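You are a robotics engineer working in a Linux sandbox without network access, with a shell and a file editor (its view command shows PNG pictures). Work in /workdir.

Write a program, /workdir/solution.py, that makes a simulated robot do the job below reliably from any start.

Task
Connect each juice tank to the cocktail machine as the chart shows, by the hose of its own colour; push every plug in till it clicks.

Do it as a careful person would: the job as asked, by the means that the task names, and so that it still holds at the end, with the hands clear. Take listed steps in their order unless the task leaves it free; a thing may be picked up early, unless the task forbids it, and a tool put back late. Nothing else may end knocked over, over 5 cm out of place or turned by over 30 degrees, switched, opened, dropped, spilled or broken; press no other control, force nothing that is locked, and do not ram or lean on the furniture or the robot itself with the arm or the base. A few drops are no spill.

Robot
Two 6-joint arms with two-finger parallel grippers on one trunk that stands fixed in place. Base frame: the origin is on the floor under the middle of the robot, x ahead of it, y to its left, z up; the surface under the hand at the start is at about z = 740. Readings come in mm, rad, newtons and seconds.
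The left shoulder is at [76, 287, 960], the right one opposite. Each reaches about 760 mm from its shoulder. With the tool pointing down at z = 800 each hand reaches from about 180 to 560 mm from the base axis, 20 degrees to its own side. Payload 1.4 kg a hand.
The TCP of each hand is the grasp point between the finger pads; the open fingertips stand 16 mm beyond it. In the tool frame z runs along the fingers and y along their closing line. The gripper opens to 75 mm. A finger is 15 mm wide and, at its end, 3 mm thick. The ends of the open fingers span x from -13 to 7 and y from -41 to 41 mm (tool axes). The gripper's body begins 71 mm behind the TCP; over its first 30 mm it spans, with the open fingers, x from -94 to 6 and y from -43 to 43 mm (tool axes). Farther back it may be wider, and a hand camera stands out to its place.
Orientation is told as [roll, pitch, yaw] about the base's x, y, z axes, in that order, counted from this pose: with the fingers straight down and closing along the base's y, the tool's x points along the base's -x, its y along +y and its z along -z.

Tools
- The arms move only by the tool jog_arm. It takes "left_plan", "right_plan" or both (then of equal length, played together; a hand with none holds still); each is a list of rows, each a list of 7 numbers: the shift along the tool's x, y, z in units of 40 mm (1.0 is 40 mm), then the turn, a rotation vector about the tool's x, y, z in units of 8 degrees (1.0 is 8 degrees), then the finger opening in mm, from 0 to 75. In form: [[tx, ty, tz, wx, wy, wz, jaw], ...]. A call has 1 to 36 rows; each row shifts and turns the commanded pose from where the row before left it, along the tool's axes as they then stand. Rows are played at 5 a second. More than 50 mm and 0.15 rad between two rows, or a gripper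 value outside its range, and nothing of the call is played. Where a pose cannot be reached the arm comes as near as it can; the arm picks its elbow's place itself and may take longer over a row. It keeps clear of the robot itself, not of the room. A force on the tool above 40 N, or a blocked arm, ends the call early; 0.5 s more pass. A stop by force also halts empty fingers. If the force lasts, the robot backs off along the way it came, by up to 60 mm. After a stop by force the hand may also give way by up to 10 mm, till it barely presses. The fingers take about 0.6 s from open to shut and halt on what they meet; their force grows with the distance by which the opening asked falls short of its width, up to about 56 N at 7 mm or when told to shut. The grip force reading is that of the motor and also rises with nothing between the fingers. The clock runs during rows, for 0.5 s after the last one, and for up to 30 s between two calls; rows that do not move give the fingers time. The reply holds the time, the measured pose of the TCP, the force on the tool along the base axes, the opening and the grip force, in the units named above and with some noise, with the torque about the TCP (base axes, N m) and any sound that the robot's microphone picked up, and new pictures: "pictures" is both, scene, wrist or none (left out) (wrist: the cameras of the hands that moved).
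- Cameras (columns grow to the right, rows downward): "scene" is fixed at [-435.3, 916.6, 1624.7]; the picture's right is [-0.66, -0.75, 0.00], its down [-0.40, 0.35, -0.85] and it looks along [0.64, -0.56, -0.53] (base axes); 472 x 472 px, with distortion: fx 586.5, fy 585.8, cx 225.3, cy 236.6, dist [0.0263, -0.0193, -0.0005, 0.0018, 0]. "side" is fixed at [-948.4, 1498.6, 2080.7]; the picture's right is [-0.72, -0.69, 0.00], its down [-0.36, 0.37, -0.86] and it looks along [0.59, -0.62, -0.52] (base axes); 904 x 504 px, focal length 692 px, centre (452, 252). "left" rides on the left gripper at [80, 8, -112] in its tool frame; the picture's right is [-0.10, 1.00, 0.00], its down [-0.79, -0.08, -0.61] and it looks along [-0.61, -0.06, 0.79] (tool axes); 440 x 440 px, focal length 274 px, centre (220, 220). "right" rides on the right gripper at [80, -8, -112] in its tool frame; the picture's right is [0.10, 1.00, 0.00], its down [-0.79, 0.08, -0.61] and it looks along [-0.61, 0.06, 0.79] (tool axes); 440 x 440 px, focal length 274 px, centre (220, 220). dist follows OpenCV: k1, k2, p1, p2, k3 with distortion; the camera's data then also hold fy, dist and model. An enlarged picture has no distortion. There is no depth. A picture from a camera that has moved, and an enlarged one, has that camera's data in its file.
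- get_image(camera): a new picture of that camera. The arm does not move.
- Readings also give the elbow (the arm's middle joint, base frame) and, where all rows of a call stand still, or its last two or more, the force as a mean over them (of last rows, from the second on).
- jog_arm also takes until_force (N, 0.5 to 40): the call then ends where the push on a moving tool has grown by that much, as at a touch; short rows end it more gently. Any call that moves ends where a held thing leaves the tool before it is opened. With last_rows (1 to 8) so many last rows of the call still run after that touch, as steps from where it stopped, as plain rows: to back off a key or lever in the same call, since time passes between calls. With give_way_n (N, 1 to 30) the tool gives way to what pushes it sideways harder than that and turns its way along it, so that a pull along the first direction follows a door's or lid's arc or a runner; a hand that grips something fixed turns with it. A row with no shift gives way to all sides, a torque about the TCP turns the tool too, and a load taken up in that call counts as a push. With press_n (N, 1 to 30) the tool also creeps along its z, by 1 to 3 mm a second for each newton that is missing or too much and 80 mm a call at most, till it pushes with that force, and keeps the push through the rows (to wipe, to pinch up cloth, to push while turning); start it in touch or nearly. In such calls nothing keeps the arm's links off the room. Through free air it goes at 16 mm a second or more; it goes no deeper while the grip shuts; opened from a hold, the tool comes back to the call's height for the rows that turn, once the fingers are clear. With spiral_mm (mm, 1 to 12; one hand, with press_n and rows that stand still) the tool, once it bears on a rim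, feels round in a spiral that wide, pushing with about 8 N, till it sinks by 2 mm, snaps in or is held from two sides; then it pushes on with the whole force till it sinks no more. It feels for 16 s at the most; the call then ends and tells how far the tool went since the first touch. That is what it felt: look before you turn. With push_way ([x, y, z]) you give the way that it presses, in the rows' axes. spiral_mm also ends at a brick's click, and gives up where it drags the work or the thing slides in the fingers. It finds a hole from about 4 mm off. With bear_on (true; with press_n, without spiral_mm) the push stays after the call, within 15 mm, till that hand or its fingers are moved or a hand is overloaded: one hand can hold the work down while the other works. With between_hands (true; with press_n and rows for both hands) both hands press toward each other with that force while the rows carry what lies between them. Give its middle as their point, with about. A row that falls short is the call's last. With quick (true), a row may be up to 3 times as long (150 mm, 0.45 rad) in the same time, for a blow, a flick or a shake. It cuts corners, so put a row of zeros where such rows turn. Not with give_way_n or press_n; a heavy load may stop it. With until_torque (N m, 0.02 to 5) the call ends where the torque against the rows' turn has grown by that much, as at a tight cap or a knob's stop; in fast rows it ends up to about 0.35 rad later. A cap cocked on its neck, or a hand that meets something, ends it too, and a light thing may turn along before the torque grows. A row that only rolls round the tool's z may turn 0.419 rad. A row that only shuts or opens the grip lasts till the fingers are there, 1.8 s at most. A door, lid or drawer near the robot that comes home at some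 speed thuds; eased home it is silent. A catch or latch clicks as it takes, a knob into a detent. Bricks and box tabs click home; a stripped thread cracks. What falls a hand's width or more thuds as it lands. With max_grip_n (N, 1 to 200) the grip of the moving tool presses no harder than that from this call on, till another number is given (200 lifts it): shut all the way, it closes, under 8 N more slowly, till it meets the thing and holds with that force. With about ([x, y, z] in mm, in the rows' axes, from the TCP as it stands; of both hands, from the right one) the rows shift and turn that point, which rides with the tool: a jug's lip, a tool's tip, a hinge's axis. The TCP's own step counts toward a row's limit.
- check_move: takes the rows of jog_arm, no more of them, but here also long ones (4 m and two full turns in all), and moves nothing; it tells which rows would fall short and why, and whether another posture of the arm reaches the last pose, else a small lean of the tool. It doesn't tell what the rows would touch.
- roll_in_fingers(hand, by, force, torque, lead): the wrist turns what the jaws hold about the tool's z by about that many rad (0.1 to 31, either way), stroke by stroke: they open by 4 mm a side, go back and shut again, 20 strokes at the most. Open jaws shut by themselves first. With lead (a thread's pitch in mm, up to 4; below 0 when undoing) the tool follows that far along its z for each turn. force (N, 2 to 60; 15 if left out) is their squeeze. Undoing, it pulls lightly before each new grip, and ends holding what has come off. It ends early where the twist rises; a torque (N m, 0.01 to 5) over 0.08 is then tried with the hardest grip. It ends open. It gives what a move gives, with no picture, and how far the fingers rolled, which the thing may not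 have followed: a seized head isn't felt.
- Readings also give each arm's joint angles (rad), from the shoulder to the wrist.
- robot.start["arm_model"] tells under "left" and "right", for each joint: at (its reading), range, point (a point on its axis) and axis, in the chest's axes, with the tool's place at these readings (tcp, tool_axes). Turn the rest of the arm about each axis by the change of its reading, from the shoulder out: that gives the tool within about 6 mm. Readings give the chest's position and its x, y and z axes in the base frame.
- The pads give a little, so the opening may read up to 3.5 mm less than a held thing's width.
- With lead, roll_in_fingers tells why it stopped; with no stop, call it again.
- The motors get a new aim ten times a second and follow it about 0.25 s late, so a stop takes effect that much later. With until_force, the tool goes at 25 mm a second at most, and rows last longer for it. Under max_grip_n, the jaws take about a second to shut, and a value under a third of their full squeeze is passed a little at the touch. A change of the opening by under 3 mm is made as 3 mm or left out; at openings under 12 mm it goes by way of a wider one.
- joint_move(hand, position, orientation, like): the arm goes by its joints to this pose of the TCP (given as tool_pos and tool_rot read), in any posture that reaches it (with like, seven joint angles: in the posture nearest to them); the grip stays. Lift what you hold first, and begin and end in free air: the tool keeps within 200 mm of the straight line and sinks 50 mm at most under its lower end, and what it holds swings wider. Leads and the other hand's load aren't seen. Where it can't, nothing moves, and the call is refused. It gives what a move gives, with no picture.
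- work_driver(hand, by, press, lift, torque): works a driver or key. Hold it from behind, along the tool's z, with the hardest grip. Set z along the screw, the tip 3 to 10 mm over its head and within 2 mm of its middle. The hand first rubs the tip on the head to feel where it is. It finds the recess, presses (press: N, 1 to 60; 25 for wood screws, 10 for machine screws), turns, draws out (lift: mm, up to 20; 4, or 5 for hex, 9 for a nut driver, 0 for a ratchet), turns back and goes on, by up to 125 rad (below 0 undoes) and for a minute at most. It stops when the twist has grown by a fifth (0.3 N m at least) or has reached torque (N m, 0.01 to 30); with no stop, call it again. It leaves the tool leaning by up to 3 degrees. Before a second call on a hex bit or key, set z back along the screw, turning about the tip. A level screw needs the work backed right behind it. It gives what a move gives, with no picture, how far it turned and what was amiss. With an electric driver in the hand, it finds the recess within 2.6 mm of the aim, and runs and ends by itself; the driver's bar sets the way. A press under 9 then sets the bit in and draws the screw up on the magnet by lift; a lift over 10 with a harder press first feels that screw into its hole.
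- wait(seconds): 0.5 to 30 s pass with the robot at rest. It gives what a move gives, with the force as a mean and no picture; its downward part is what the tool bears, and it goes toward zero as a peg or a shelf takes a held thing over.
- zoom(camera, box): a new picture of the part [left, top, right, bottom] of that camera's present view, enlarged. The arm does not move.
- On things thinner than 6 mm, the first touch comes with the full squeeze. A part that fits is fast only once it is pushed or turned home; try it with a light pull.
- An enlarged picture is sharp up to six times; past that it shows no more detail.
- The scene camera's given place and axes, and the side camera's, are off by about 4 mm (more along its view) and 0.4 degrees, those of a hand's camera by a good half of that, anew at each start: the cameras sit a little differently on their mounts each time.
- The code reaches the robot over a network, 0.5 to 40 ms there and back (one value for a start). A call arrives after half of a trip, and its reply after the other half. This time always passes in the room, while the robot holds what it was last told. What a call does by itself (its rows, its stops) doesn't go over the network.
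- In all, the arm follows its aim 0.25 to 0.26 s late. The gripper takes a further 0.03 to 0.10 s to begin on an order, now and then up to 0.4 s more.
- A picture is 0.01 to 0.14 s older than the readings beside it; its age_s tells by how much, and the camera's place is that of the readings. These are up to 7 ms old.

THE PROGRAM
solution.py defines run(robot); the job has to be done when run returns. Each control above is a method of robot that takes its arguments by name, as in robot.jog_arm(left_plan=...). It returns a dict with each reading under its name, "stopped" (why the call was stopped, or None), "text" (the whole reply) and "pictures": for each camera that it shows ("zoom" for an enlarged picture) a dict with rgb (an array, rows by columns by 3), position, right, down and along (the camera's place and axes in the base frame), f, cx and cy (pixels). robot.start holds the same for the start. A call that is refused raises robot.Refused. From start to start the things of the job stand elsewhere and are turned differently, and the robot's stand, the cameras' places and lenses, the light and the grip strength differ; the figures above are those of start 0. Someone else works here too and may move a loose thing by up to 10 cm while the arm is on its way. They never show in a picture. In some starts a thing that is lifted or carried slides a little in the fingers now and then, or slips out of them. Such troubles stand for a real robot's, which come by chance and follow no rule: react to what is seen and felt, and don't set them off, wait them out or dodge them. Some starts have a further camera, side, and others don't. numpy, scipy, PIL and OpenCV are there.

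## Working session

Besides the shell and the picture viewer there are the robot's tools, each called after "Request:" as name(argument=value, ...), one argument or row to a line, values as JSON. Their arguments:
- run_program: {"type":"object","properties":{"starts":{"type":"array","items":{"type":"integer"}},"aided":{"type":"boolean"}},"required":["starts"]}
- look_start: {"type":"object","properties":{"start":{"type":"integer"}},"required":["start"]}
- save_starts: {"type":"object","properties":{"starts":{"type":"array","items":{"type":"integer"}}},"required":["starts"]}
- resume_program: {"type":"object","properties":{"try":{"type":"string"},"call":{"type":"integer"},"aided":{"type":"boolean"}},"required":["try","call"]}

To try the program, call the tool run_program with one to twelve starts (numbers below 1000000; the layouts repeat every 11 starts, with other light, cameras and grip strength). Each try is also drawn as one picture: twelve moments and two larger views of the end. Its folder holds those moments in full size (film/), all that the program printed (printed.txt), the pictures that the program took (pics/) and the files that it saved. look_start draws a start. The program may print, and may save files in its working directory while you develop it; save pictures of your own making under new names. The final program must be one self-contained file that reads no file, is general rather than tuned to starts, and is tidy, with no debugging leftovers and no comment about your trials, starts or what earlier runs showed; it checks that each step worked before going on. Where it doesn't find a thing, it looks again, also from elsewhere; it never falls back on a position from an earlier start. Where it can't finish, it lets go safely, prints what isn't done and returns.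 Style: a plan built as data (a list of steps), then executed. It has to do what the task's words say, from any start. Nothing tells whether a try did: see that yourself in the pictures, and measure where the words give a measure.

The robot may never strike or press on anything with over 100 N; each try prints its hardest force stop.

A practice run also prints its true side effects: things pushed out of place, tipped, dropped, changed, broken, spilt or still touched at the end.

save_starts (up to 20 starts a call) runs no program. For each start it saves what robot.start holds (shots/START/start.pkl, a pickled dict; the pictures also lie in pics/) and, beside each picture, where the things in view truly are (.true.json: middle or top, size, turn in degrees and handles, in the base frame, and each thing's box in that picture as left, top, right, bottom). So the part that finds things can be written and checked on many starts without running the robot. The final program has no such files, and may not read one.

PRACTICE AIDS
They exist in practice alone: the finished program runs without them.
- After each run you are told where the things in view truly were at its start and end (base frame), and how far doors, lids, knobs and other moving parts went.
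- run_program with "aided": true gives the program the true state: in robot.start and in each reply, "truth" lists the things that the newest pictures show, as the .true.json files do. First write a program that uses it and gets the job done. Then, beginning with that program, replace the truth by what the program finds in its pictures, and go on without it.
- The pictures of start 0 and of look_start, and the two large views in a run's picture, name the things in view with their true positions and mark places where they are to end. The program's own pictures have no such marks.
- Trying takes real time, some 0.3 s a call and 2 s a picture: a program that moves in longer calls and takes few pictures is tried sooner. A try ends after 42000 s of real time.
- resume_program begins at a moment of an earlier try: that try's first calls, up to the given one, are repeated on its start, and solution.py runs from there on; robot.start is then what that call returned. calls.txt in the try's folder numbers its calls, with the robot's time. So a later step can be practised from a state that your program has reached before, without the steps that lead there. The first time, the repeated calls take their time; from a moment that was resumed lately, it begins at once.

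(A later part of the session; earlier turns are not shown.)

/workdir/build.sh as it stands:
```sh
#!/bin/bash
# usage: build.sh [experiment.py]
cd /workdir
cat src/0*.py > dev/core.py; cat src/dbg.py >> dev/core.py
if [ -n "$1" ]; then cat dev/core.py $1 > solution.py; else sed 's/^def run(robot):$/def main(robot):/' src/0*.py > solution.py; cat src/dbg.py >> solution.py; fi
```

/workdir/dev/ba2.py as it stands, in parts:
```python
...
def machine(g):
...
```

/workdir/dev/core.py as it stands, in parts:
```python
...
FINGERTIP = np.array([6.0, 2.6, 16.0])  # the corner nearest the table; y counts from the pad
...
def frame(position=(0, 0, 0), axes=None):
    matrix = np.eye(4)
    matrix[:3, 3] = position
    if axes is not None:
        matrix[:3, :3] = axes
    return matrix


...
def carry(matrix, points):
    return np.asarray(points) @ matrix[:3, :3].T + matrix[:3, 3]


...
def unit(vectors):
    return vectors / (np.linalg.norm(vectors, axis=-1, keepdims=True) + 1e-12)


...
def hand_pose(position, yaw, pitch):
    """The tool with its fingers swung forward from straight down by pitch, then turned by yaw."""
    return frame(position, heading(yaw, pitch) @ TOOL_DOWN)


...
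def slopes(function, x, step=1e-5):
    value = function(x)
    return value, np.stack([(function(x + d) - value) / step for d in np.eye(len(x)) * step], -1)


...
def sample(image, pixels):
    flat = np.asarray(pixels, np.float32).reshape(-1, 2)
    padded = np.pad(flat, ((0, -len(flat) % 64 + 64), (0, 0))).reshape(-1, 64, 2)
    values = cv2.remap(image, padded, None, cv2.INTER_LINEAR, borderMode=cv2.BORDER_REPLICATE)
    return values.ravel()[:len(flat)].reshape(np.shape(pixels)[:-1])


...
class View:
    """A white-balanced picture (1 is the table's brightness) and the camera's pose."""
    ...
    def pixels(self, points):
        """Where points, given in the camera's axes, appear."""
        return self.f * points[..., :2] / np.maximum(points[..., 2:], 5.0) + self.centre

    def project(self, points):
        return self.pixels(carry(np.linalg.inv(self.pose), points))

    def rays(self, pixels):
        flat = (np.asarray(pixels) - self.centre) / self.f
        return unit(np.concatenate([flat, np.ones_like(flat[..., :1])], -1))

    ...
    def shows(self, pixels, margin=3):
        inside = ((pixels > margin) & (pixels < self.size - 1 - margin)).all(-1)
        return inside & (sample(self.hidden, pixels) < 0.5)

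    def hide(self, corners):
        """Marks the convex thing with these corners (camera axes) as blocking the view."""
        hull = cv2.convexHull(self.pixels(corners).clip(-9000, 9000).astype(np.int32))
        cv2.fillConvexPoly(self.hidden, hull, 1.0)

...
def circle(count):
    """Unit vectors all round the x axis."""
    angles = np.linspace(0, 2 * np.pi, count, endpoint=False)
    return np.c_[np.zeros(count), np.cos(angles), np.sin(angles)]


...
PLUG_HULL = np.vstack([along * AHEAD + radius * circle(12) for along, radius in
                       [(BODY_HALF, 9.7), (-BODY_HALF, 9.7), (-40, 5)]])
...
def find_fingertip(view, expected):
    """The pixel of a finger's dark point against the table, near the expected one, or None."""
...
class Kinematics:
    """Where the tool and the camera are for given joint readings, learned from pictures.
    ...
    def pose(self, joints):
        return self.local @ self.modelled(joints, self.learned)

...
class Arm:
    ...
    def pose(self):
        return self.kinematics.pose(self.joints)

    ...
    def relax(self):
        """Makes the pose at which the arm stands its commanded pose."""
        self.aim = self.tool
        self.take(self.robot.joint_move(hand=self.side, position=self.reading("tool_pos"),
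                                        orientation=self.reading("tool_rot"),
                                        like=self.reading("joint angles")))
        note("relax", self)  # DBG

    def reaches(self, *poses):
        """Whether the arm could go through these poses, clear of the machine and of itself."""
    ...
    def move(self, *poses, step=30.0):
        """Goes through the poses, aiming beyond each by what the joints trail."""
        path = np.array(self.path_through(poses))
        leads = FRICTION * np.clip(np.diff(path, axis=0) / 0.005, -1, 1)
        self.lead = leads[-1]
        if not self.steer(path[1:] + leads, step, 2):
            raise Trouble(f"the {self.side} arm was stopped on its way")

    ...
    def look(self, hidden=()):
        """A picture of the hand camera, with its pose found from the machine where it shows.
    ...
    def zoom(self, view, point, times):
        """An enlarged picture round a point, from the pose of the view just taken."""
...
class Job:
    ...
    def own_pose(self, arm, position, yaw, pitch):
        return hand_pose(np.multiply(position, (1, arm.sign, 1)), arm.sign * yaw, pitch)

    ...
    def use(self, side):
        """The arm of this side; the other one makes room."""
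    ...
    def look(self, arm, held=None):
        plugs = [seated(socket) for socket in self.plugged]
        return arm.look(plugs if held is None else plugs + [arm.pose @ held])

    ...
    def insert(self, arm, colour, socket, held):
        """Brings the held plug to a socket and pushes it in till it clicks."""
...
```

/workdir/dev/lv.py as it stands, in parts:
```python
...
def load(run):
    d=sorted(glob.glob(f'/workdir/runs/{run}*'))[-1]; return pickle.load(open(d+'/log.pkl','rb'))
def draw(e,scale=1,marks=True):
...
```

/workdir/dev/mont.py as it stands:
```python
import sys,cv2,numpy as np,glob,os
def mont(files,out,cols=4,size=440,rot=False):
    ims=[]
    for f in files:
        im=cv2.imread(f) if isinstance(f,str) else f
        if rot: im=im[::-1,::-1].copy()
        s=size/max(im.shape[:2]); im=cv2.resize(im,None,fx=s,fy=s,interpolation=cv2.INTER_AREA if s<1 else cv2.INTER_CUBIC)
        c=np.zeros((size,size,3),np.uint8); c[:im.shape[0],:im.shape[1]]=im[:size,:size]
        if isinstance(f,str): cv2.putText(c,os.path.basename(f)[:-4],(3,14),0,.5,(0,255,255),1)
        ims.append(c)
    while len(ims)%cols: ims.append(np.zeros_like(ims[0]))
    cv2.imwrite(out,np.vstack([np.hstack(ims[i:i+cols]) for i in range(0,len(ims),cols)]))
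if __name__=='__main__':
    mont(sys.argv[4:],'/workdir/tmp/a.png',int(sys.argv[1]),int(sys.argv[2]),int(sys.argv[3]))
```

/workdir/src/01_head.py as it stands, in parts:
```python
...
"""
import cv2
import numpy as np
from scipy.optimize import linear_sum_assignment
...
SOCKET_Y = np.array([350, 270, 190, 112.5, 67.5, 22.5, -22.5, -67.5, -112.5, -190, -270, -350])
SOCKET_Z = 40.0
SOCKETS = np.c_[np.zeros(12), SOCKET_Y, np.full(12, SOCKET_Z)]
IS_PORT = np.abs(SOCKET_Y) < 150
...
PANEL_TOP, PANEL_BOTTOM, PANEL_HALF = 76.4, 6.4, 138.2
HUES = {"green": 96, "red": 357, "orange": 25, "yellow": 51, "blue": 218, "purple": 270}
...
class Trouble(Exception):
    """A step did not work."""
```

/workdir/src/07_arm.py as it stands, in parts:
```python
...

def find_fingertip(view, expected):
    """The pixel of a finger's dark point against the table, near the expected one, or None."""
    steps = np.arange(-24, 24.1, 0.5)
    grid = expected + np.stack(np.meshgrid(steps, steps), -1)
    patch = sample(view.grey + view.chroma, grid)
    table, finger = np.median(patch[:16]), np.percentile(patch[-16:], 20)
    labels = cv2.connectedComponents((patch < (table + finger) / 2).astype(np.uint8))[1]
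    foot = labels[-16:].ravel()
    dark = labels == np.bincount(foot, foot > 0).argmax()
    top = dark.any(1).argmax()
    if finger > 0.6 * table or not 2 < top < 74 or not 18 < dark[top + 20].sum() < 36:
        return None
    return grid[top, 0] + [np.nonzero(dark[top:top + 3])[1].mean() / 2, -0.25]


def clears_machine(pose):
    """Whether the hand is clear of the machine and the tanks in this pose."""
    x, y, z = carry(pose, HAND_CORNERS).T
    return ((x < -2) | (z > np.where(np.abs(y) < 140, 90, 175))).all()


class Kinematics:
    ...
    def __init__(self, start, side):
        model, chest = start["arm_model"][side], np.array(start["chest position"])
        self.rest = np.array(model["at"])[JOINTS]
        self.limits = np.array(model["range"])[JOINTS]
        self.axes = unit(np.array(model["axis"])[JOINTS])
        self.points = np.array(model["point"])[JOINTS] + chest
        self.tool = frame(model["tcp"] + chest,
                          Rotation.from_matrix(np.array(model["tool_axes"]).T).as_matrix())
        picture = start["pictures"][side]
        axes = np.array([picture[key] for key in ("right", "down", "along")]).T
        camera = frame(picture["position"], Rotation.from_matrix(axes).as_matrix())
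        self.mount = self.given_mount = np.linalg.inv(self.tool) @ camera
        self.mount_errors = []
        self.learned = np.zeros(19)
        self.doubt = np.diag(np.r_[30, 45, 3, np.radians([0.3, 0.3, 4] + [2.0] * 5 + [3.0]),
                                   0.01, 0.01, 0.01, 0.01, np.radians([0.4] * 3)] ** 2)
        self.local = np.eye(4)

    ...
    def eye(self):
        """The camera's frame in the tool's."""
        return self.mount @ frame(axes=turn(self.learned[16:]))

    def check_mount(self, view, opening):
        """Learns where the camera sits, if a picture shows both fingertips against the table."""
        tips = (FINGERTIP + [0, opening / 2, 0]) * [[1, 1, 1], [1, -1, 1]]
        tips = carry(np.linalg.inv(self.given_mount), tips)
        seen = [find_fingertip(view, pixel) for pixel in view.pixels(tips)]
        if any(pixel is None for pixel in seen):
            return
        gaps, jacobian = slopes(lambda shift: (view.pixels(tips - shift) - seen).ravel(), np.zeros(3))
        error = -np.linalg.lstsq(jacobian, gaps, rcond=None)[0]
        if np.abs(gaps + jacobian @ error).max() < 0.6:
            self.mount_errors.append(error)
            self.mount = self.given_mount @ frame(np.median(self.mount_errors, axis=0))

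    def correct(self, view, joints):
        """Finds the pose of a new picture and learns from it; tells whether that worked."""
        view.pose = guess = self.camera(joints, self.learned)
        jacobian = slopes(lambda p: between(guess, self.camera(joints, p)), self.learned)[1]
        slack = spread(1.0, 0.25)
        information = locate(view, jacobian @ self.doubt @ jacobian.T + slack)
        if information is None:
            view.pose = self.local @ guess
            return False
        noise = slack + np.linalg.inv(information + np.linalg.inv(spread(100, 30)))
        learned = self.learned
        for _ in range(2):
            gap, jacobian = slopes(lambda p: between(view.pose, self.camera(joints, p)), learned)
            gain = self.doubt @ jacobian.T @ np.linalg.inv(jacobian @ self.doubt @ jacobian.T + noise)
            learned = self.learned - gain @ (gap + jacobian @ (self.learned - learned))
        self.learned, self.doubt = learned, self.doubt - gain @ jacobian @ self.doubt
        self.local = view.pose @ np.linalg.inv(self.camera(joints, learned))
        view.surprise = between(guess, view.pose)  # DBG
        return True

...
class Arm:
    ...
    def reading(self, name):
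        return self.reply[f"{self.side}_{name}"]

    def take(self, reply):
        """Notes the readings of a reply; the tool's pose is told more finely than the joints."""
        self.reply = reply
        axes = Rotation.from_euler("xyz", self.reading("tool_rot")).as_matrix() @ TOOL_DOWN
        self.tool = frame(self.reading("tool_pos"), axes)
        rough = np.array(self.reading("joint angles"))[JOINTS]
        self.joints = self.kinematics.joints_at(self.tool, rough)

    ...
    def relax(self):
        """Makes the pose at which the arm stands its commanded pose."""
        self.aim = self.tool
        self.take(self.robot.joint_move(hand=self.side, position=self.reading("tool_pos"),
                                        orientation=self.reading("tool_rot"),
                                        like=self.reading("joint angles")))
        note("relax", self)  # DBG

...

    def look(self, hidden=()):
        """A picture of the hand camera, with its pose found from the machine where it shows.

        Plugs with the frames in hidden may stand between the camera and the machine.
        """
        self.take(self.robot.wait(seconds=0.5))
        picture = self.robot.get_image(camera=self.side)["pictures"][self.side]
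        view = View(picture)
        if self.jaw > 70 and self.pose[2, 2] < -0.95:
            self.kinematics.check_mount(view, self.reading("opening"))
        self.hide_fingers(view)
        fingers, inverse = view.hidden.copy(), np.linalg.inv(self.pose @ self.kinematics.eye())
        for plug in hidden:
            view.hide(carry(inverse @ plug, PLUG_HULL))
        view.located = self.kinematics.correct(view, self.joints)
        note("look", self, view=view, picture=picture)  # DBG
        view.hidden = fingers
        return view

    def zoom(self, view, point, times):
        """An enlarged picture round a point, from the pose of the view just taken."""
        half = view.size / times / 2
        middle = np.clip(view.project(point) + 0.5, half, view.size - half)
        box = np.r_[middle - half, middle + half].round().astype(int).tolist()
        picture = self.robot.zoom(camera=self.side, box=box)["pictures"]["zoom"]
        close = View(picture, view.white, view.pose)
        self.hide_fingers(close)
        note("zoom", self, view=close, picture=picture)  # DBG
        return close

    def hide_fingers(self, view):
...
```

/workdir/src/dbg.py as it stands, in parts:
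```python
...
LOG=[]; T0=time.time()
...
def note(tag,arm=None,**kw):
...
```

View /workdir/tmp/a.png

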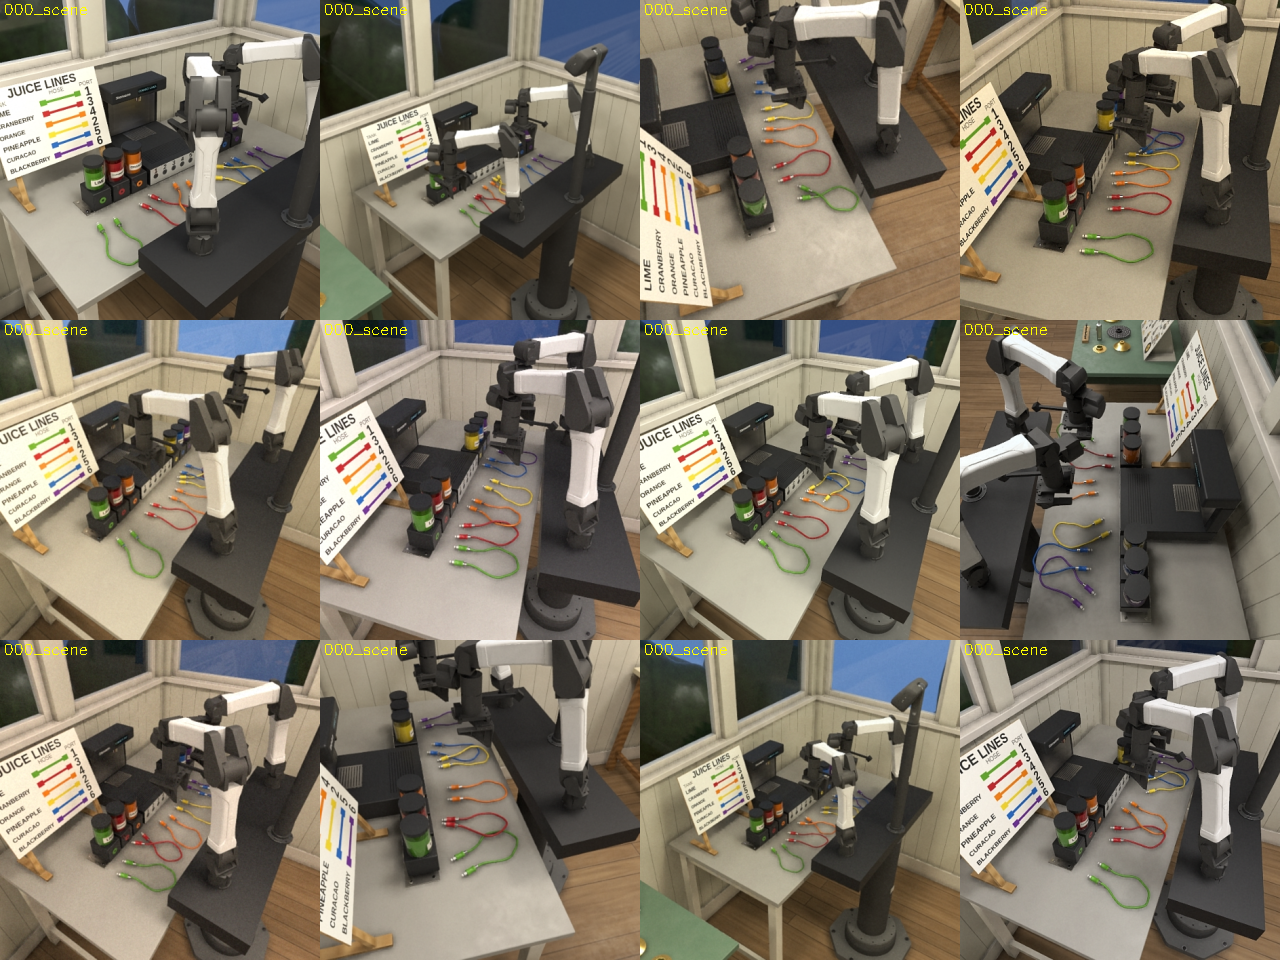

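```bash
cd /workdir && cat > dev/t16.py <<'E'
import sys; sys.path.insert(0,'dev')
from core import *
from lv import load
from mont import mont
L=load(sys.argv[1]); K={s:Kinematics(L[0]['start'],s) for s in ('left','right')}
ims=[]
for side in K:
  E=[e for e in L if e['tag']=='look' and e['side']==side and e['jaw']>70]
  for a in range(0,len(E)-5,6):
   for q in (50,75):
    V=[View(e['picture']) for e in E[a:a+6]]; k=K[side]; v=V[0]
    v.grey=np.percentile([u.grey+u.chroma for u in V],q,axis=0).astype(np.float32); v.chroma*=0
    tips = carry(np.linalg.inv(k.given_mount),(FINGERTIP + [0, 37.5, 0]) * [[1, 1, 1], [1, -1, 1]])
    ex=v.pixels(tips); seen = [find_fingertip(v, p) for p in ex]; out=None
    if all(s is not None for s in seen):
        gaps, jacobian = slopes(lambda shift: (v.pixels(tips - shift) - seen).ravel(), np.zeros(3))
        error = -np.linalg.lstsq(jacobian, gaps, rcond=None)[0]; out=(error,gaps+jacobian@error)
    print(side,a,q,[None if s is None else s.round(1).tolist() for s in seen],out)
    if a==0: ims.append(np.dstack([np.clip(v.grey*200,0,255).astype(np.uint8)]*3))
mont(ims,'/workdir/tmp/a.png',4,320)
E
python3 dev/t16.py 013
cat > tmp/e.py <<'E'
def main(robot):
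    job=Job(robot); a=job.arms['left']
    a.relax()
    for pos,yaw,pitch in [((-60,330,380),5,60),((-60,330,380),5,70),((-60,330,340),5,80),((-90,300,420),10,68)]:
        p=hand_pose(pos,yaw,pitch)
        print(pos,a.reaches(p))
        a.move(p); v=a.look(); print(v.located,v.pose[:3,3])
    a.move(hand_pose((-130,150,210),0,42)); v=a.look(); print(v.located)
    a.zoom(v,np.array([0,0,55.]),2.5)
E
./build.sh tmp/e.py
```

```text
left 0 50 [[295.8, 176.8], [151.7, 189.1]] (array([-1.5 ,  0.3 , -4.23]), array([-0.  , -0.06,  0.01,  0.06]))
left 0 75 [[295.1, 177.8], [152.4, 190.1]] (array([-1.51, -0.05, -5.55]), array([ 0.  ,  0.01, -0.  , -0.01]))
left 6 50 [[295.3, 177.8], [152.6, 190.6]] (array([-1.62, -0.18, -5.58]), array([ 0.02,  0.27, -0.02, -0.27]))
left 6 75 [[295.3, 177.8], [152.6, 190.6]] (array([-1.64, -0.19, -5.52]), array([ 0.02,  0.26, -0.02, -0.27]))
left 12 50 [[295.1, 177.8], [152.6, 190.6]] (array([-1.56, -0.15, -5.81]), array([ 0.02,  0.28, -0.02, -0.28]))
left 12 75 [[295.1, 177.8], [152.6, 190.6]] (array([-1.56, -0.15, -5.81]), array([ 0.02,  0.28, -0.02, -0.28]))
left 18 50 [[295.3, 177.8], [152.9, 190.6]] (array([-1.71, -0.14, -5.89]), array([ 0.02,  0.28, -0.02, -0.29]))
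left 18 75 [[295.3, 177.8], [152.9, 190.6]] (array([-1.69, -0.15, -5.83]), array([ 0.02,  0.28, -0.02, -0.29]))
left 24 50 [[295.0, 177.8], [152.7, 190.6]] (array([-1.58, -0.14, -5.88]), array([ 0.02,  0.28, -0.02, -0.29]))
left 24 75 [[295.3, 177.8], [152.6, 190.6]] (array([-1.62, -0.18, -5.58]), array([ 0.02,  0.27, -0.02, -0.27]))
left 30 50 [[295.1, 177.8], [152.7, 190.6]] (array([-1.58, -0.15, -5.84]), array([ 0.02,  0.28, -0.02, -0.29]))
left 30 75 [[295.3, 177.8], [152.6, 190.6]] (array([-1.62, -0.18, -5.58]), array([ 0.02,  0.27, -0.02, -0.27]))
right 0 50 [[291.1, 192.5], [147.0, 179.6]] (array([-1.31, -2.34, -5.06]), array([ 0.03, -0.32, -0.03,  0.31]))
right 0 75 [[291.6, 192.5], [147.1, 179.6]] (array([-1.47, -2.39, -4.72]), array([ 0.03, -0.31, -0.03,  0.3 ]))
right 6 50 [[291.5, 192.5], None] None
right 6 75 [[291.6, 192.5], None] None
right 12 50 [[291.5, 192.5], [147.0, 179.6]] (array([-1.43, -2.4 , -4.66]), array([ 0.03, -0.3 , -0.03,  0.29]))
right 12 75 [[291.5, 192.5], [147.0, 179.6]] (array([-1.42, -2.4 , -4.64]), array([ 0.03, -0.3 , -0.03,  0.29]))
right 18 50 [[291.5, 192.5], None] None
right 18 75 [[291.5, 192.5], [146.1, 179.6]] (array([-1.2 , -2.52, -3.8 ]), array([ 0.02, -0.27, -0.02,  0.26]))
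```

Request:
run_program(
  starts=[1,4],
  aided=true,
)

```text
start 1: the program ran to its end; ended at 16 s after 21 calls; force stops 0; side effects: none; picture: runs/014_start1/film.png
truly, at the start (base frame, mm): green hose middle [253.0, 306.0, 744.0]; green hose plug middle [368.0, 330.0, 748.0], turned -93.0 degrees; green hose plug middle [365.0, 271.0, 748.0], turned -93.0 degrees; red hose middle [281.0, 180.0, 746.0]; red hose plug middle [389.0, 204.0, 748.0], turned -92.0 degrees; red hose plug middle [395.0, 182.0, 749.0], turned -76.0 degrees; orange hose middle [304.0, 89.0, 744.0]; orange hose plug middle [419.0, 105.0, 748.0], turned -97.0 degrees; orange hose plug middle [415.0, 48.0, 748.0], turned -96.0 degrees; yellow hose middle [329.0, 33.0, 751.0]; yellow hose plug middle [429.0, -19.0, 749.0], turned 54.0 degrees; yellow hose plug middle [428.0, 11.0, 750.0], turned 88.0 degrees; blue hose middle [269.0, -161.0, 744.0]; blue hose plug middle [373.0, -221.0, 748.0], turned -106.0 degrees; blue hose plug middle [380.0, -168.0, 748.0], turned -111.0 degrees; purple hose middle [281.0, -337.0, 744.0]
truly, at the end (base frame, mm): green hose middle [253.0, 306.0, 744.0]; green hose plug middle [368.0, 330.0, 748.0], turned -93.0 degrees; green hose plug middle [365.0, 271.0, 748.0], turned -93.0 degrees; red hose middle [281.0, 180.0, 746.0]; red hose plug middle [389.0, 204.0, 748.0], turned -92.0 degrees; red hose plug middle [395.0, 182.0, 749.0], turned -76.0 degrees; orange hose middle [304.0, 89.0, 744.0]; orange hose plug middle [419.0, 105.0, 748.0], turned -97.0 degrees; orange hose plug middle [415.0, 48.0, 748.0], turned -96.0 degrees; yellow hose middle [329.0, 33.0, 751.0]; yellow hose plug middle [429.0, -19.0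, 749.0], turned 54.0 degrees; yellow hose plug middle [428.0, 11.0, 750.0], turned 88.0 degrees; blue hose middle [269.0, -161.0, 744.0]; blue hose plug middle [373.0, -221.0, 748.0], turned -106.0 degrees; blue hose plug middle [380.0, -168.0, 748.0], turned -111.0 degrees; purple hose middle [281.0, -337.0, 744.0]
(-60, 330, 380) True
False [-197.32  322.4   364.53]
(-60, 330, 380) True
False [-194.43  327.03  342.4 ]
(-60, 330, 340) True
False [-186.36  325.98  279.31]
(-90, 300, 420) True
False [-223.9   285.24  384.87]
True

start 4: the program ran to its end; ended at 17 s after 21 calls; force stops 0; side effects: none; picture: runs/014_start4/film.png
truly, at the start (base frame, mm): green hose middle [276.0, 410.0, 744.0]; green hose plug middle [394.0, 403.0, 748.0], turned -108.0 degrees; green hose plug middle [375.0, 346.0, 748.0], turned -108.0 degrees; red hose middle [276.0, 170.0, 744.0]; red hose plug middle [381.0, 222.0, 748.0], turned -78.0 degrees; red hose plug middle [393.0, 164.0, 748.0], turned -78.0 degrees; orange hose middle [238.0, 43.0, 744.0]; orange hose plug middle [350.0, 79.0, 748.0], turned -87.0 degrees; orange hose plug middle [353.0, 20.0, 748.0], turned -87.0 degrees; yellow hose middle [285.0, -116.0, 751.0]; yellow hose plug middle [393.0, -80.0, 749.0], turned -58.0 degrees; yellow hose plug middle [375.0, -44.0, 749.0], turned -65.0 degrees; blue hose middle [294.0, -150.0, 756.0]; blue hose plug middle [414.0, -183.0, 749.0], turned -94.0 degrees; blue hose plug middle [402.0, -115.0, 750.0], turned -90.0 degrees; purple hose middle [292.0, -212.0, 749.0]
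truly, at the end (base frame, mm): green hose middle [276.0, 410.0, 744.0]; green hose plug middle [394.0, 403.0, 748.0], turned -108.0 degrees; green hose plug middle [375.0, 346.0, 748.0], turned -108.0 degrees; red hose middle [276.0, 170.0, 744.0]; red hose plug middle [381.0, 222.0, 748.0], turned -78.0 degrees; red hose plug middle [393.0, 164.0, 748.0], turned -78.0 degrees; orange hose middle [238.0, 43.0, 744.0]; orange hose plug middle [350.0, 79.0, 748.0], turned -87.0 degrees; orange hose plug middle [353.0, 20.0, 748.0], turned -87.0 degrees; yellow hose middle [285.0, -116.0, 751.0]; yellow hose plug middle [393.0, -80.0, 749.0], turned -58.0 degrees; yellow hose plug middle [375.0, -44.0, 749.0], turned -65.0 degrees; blue hose middle [294.0, -150.0, 756.0]; blue hose plug middle [414.0, -183.0, 749.0], turned -94.0 degrees; blue hose plug middle [402.0, -115.0, 750.0], turned -90.0 degrees; purple hose middle [292.0, -212.0, 749.0]
(-60, 330, 380) True
False [-198.07  326.12  365.51]
(-60, 330, 380) True
False [-194.55  324.81  341.6 ]
(-60, 330, 340) True
False [-187.03  326.53  280.76]
(-90, 300, 420) True
False [-223.43  283.4   385.68]
True
```

```bash
cd /workdir && ls runs/014_start1/pics; python3 - <<'E'
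import sys; sys.path.insert(0,'dev')
from lv import *
ims=[]
for s in (1,4):
    L=pickle.load(open(f'runs/014_start{s}/log.pkl','rb'))
    ims+=[draw(e,1,0) for e in L if 'picture' in e]
mont(ims,'tmp/a.png',3,440)
E
```

```text
000_left.json
000_left.png
000_right.json
000_right.png
000_scene.json
000_scene.png
000_side.json
000_side.png
006_left.json
006_left.png
010_left.json
010_left.png
014_left.json
014_left.png
019_left.json
019_left.png
022_left.json
022_left.png
023_zoom.json
023_zoom.png
```

View /workdir/tmp/a.png

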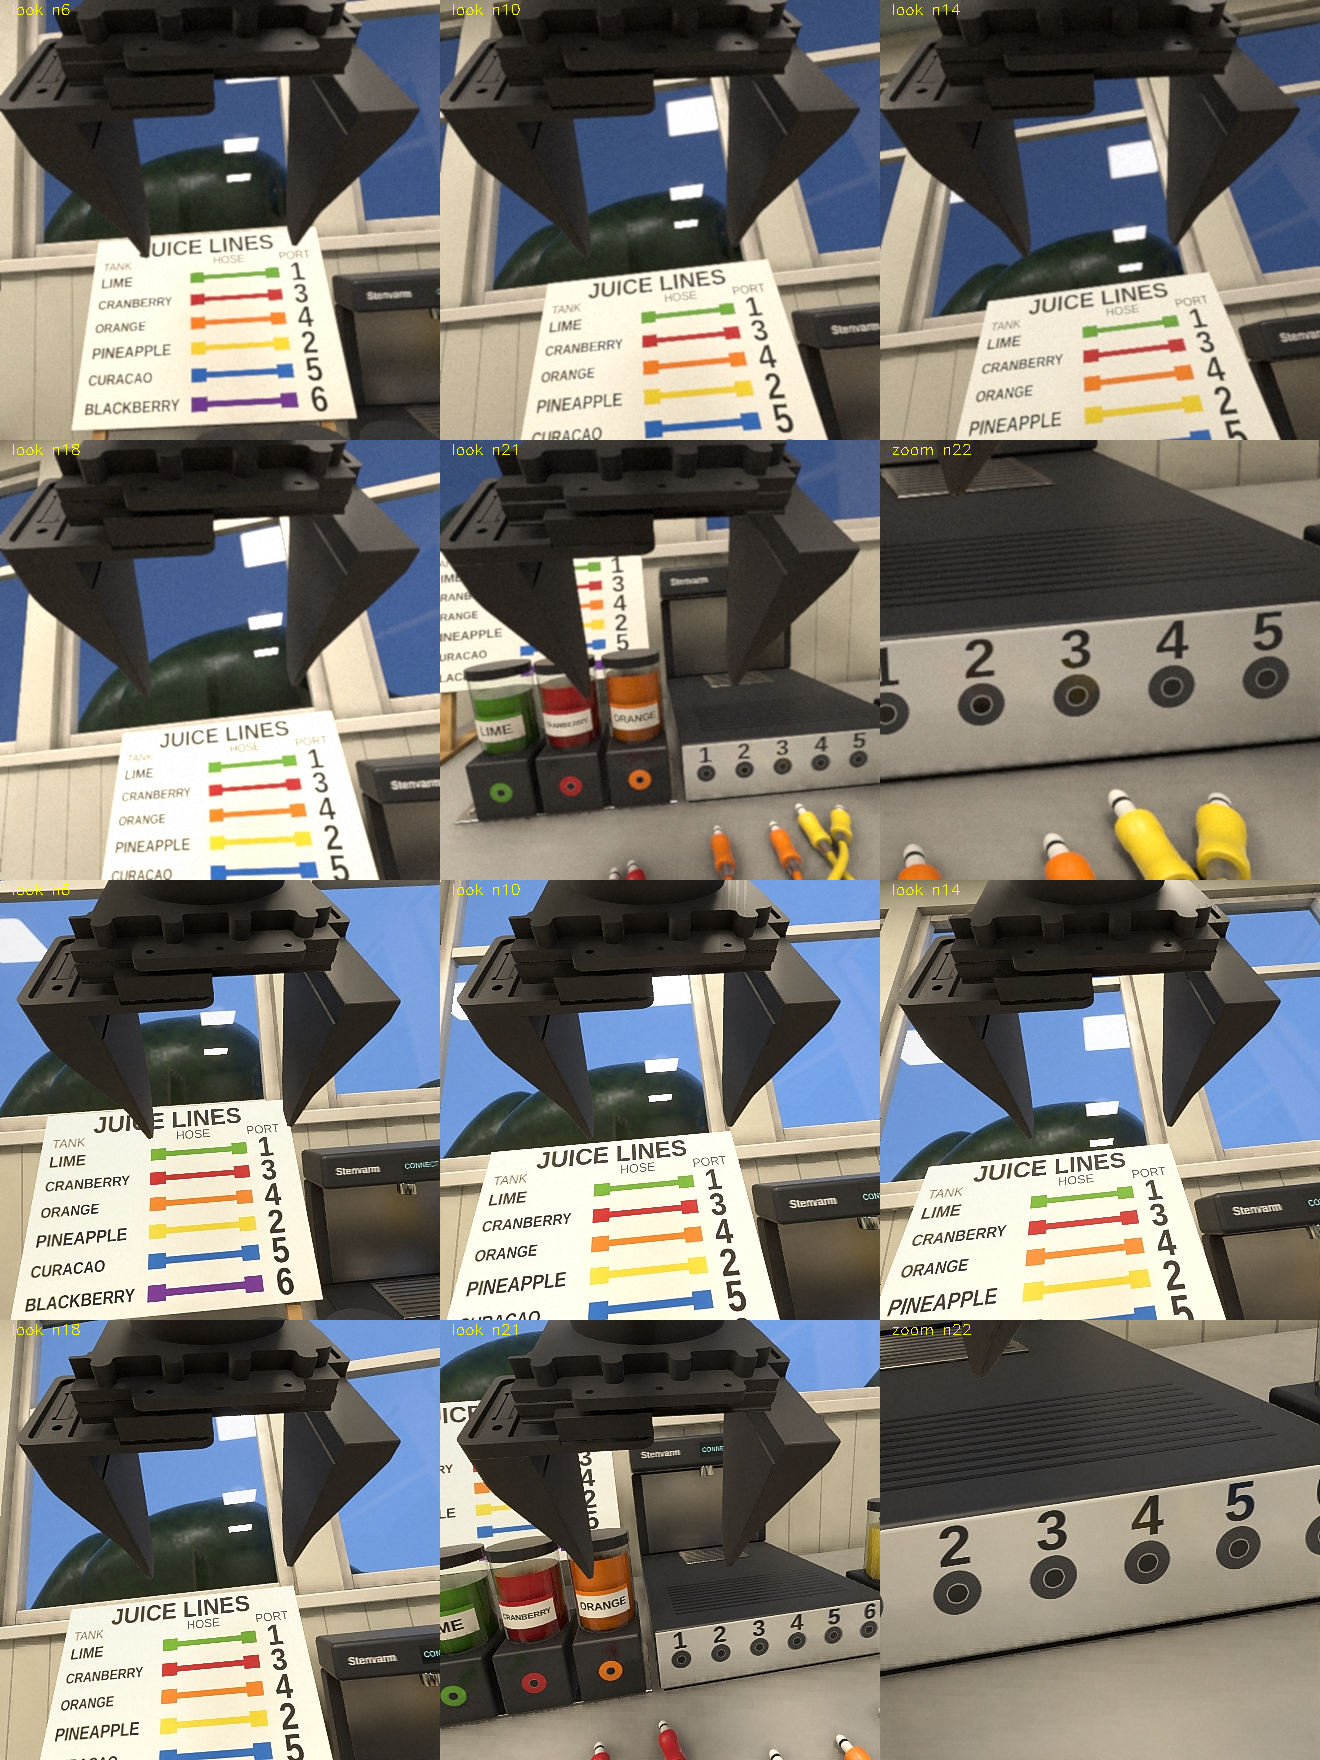

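```bash
cd /workdir && cp -r src tmp/src_v1 && cat > src/06_chart.py <<'E'
# ---------------------------------------------------------------- the chart

def grid(columns, rows):
    return np.stack(np.meshgrid(np.linspace(*columns, 40), np.linspace(*rows, 48)), -1)


def figure(view, pixels):
    """The dark figure in the middle of a grid of pixels, as a vector for comparing."""
    patch = sample(view.grey, pixels)
    ink = patch <= (patch.min() + np.percentile(patch, 75)) / 2
    _, labels, boxes, _ = cv2.connectedComponentsWithStats(ink.astype(np.uint8))
    middle = labels[12:-12, 10:-10].ravel()
    label = np.bincount(middle, middle > 0).argmax()
    x, y, width, height = boxes[label, :4]
    shape = (labels == label)[y:y + height, x:x + width].astype(np.float32)
    shape = cv2.GaussianBlur(cv2.resize(shape, (16, 24), interpolation=cv2.INTER_AREA), (0, 0), 1)
    return unit((shape - shape.mean()).ravel())


def port_figures(views):
    """The figure over each port, blended from the views that show it."""
    figures = np.zeros((6, 16 * 24))
    for port, y in enumerate(SOCKET_Y[IS_PORT]):
        cell = np.insert(grid((y + 13, y - 13), (PANEL_TOP - 1, SOCKET_Z + 12)), 0, 0.0, -1)
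        for view in views:
            pixels = view.project(cell)
            if view.shows(pixels).all():
                area = np.linalg.det([pixels[0, -1] - pixels[0, 0], pixels[-1, 0] - pixels[0, 0]])
                figures[port] += area ** 2 * figure(view, pixels)
    return unit(figures)


def tank_sockets(views):
    """The socket of each colour's tank, by the colour of its ring."""
    tanks, shares = np.flatnonzero(~IS_PORT), np.zeros((len(HUES), 6))
    for view in views:
        pixels = view.project(SOCKETS[tanks, None] + 9 * circle(12))
        for row, colour in enumerate(HUES):
            seen = sample(view.mask(colour).astype(np.float32), pixels) * view.shows(pixels)
            shares[row] = np.maximum(shares[row], seen.mean(1))
    rows, columns = linear_sum_assignment(-shares)
    print("  tanks", shares[rows, columns])  # DBG
    if np.sort(shares[rows, columns])[1] < 0.3:
        raise Trouble("the tanks' colours aren't clear")
    return dict(zip(HUES, tanks[columns].tolist()))


def find_bar(view, colour):
    """The left and right end of the chart's bar of this colour, in pixels, or None."""
    mask = cv2.morphologyEx(view.mask(colour).astype(np.uint8), cv2.MORPH_CLOSE, np.ones((3, 5)))
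    _, labels, boxes, _ = cv2.connectedComponentsWithStats(mask)
    for label in np.argsort(-boxes[:, cv2.CC_STAT_WIDTH]):
        left, _, width, height, _ = boxes[label]
        if not (35 < width < 200 and height < 0.45 * width):
            continue
        pixels = np.argwhere(labels == label)[:, ::-1]
        share = (pixels[:, 0] - left) / width
        ends = np.array([pixels[share < 0.12].mean(0), pixels[share > 0.87].mean(0)])
        if sample(view.grey, ends.mean(0) + np.outer([1, -1], [0, 0.11 * width])).min() > 0.7:
            return ends[np.argsort(-view.rays(ends) @ view.pose[1, :3])]
    return None


def chart_ports(view, figures):
    """The socket of the port that the chart gives for each colour, or None if it can't be read."""
    bars = {colour: find_bar(view, colour) for colour in HUES}
    if any(bar is None for bar in bars.values()):
        return None
    colours = sorted(bars, key=lambda colour: -view.rays(bars[colour][1]) @ view.pose[2, :3])
    places = np.array([(end, row) for row in range(6) for end in (0, 1)], float)
    warp = cv2.findHomography(places, np.vstack([bars[colour] for colour in colours]))[0]
    cells = [cv2.perspectiveTransform(grid((1.12, 1.52), (row - 0.6, row + 0.6)), warp)
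             for row in range(6)]
    likeness = np.array([figure(view, cell) for cell in cells]) @ figures.T
    rows, ports = linear_sum_assignment(-likeness)
    print("  chart", colours, ports + 1, likeness[rows, ports], np.sort(likeness, 1)[:, -2])  # DBG
    if (likeness.argmax(1) == ports).sum() < 5 or np.sort(likeness[rows, ports])[1] < 0.6:
        return None
    return dict(zip(colours, np.flatnonzero(IS_PORT)[ports].tolist()))


E
python3 - <<'E'
import re
p='/workdir/src/07_arm.py'; s=open(p).read()
a=s.index('def find_fingertip'); b=s.index('def clears_machine')
s=s[:a]+'''def find_fingertip(brightness, expected):
    """The pixel of a finger's dark point against the table, near the expected one, or None."""
    steps = np.arange(-24, 24.1, 0.5)
    pixels = expected + np.stack(np.meshgrid(steps, steps), -1)
    patch = sample(brightness, pixels)
    table, finger = np.median(patch[:16]), np.percentile(patch[-16:], 20)
    labels = cv2.connectedComponents((patch < (table + finger) / 2).astype(np.uint8))[1]
    foot = labels[-16:].ravel()
    dark = labels == np.bincount(foot, foot > 0).argmax()
    top = dark.any(1).argmax()
    if finger > 0.75 * table or not 2 < top < 74 or not 18 < dark[top + 20].sum() < 36:
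        return None
    return pixels[top, 0] + [np.nonzero(dark[top:top + 3])[1].mean() / 2, -0.25]


'''+s[b:]
a=s.index('    def check_mount'); b=s.index('    def correct(')
s=s[:a]+'''    def find_mount(self, views, opening):
        """Learns where the camera sits, from the open fingers' tips in pictures of the table."""
        tips = (FINGERTIP + [0, opening / 2, 0]) * [[1, 1, 1], [1, -1, 1]]
        tips, view = carry(np.linalg.inv(self.given_mount), tips), views[0]
        stack = np.sort([view.grey + view.chroma for view in views], axis=0)
        for brightness in stack[[-2, -1, len(stack) // 2]]:
            seen = [find_fingertip(brightness, pixel) for pixel in view.pixels(tips)]
            if any(pixel is None for pixel in seen):
                continue
            gaps, jacobian = slopes(lambda x: (view.pixels(tips - x) - seen).ravel(), np.zeros(3))
            error = -np.linalg.lstsq(jacobian, gaps, rcond=None)[0]
            print("  mount", error, gaps + jacobian @ error)  # DBG
            if np.abs(gaps + jacobian @ error).max() < 1.0 and np.abs(error).max() < 14:
                self.mount = self.given_mount @ frame(error)
                return True
        return False

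'''+s[b:]
s=s.replace('''        self.mount_errors = []
        self.learned = np.zeros(19)
''','''        self.forget()

    def forget(self):
        self.learned = np.zeros(19)
''')
a=s.index('    def look(self'); b=s.index('    def zoom(')
s=s[:a]+'''    def photograph(self):
        """A picture of the hand camera at rest, with the fingers marked in it."""
        self.take(self.robot.wait(seconds=0.5))
        picture = self.robot.get_image(camera=self.side)["pictures"][self.side]
        view = View(picture, pose=self.pose @ self.kinematics.eye())
        self.hide_fingers(view)
        note("look", self, view=view, picture=picture)  # DBG
        return view

    def look(self, hidden=()):
        """A picture whose pose is corrected by the machine's front, where that shows.

        Plugs with the frames in hidden may stand between the camera and the machine.
        """
        view = self.photograph()
        fingers = view.hidden.copy()
        for plug in hidden:
            view.hide(carry(np.linalg.inv(view.pose) @ plug, PLUG_HULL))
        view.located = self.kinematics.correct(view, self.joints)
        LOG[-1].update(cam=view.pose, located=view.located, pose=self.pose)  # DBG
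        view.hidden = fingers
        return view

'''+s[b:]
s=s.replace('''        self.take(self.robot.joint_move(hand=self.side, position=self.reading("tool_pos"),
                                        orientation=self.reading("tool_rot"),
                                        like=self.reading("joint angles")))
''','''        with suppress(self.robot.Refused):
            self.take(self.robot.joint_move(hand=self.side, position=self.reading("tool_pos"),
                                            orientation=self.reading("tool_rot"),
                                            like=self.reading("joint angles")))
''')
open(p,'w').write(s)
p='/workdir/src/01_head.py'; s=open(p).read()
s=s.replace('import cv2\n','from contextlib import suppress\n\nimport cv2\n')
open(p,'w').write(s)
E
cat > tmp/e.py <<'E'
LEARNING_POSES = [((-130, 150, 210), 0, 42), ((-150, 120, 170), 0, 0), ((-110, 300, 150), -10, 25),
                  ((-120, 200, 100), -30, 45), ((-140, 330, 140), 0, 0), ((-160, 230, 180), 0, 0)]
def main(robot):
    job=Job(robot); views=[]
    for side in ('right','left'):
        arm=job.use(side); arm.relax(); shots=[]
        for pose in LEARNING_POSES:
            arm.move(job.own_pose(arm,*pose)); shots.append((arm.photograph(),arm.joints))
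        print(side,arm.kinematics.find_mount([v for v,_ in shots],arm.reading('opening')))
        ok=[v for v,j in shots if arm.kinematics.correct(v,j)]; print(len(ok),arm.kinematics.learned[:2]); views+=ok
    print(tank_sockets(views)); F=port_figures(views)
    for pose in [((-60,330,380),5,58),((-90,290,400),10,55)]:
        arm.move(hand_pose(*pose)); print(chart_ports(arm.photograph(),F))
E
./build.sh tmp/e.py
```

```text
(no output)
```

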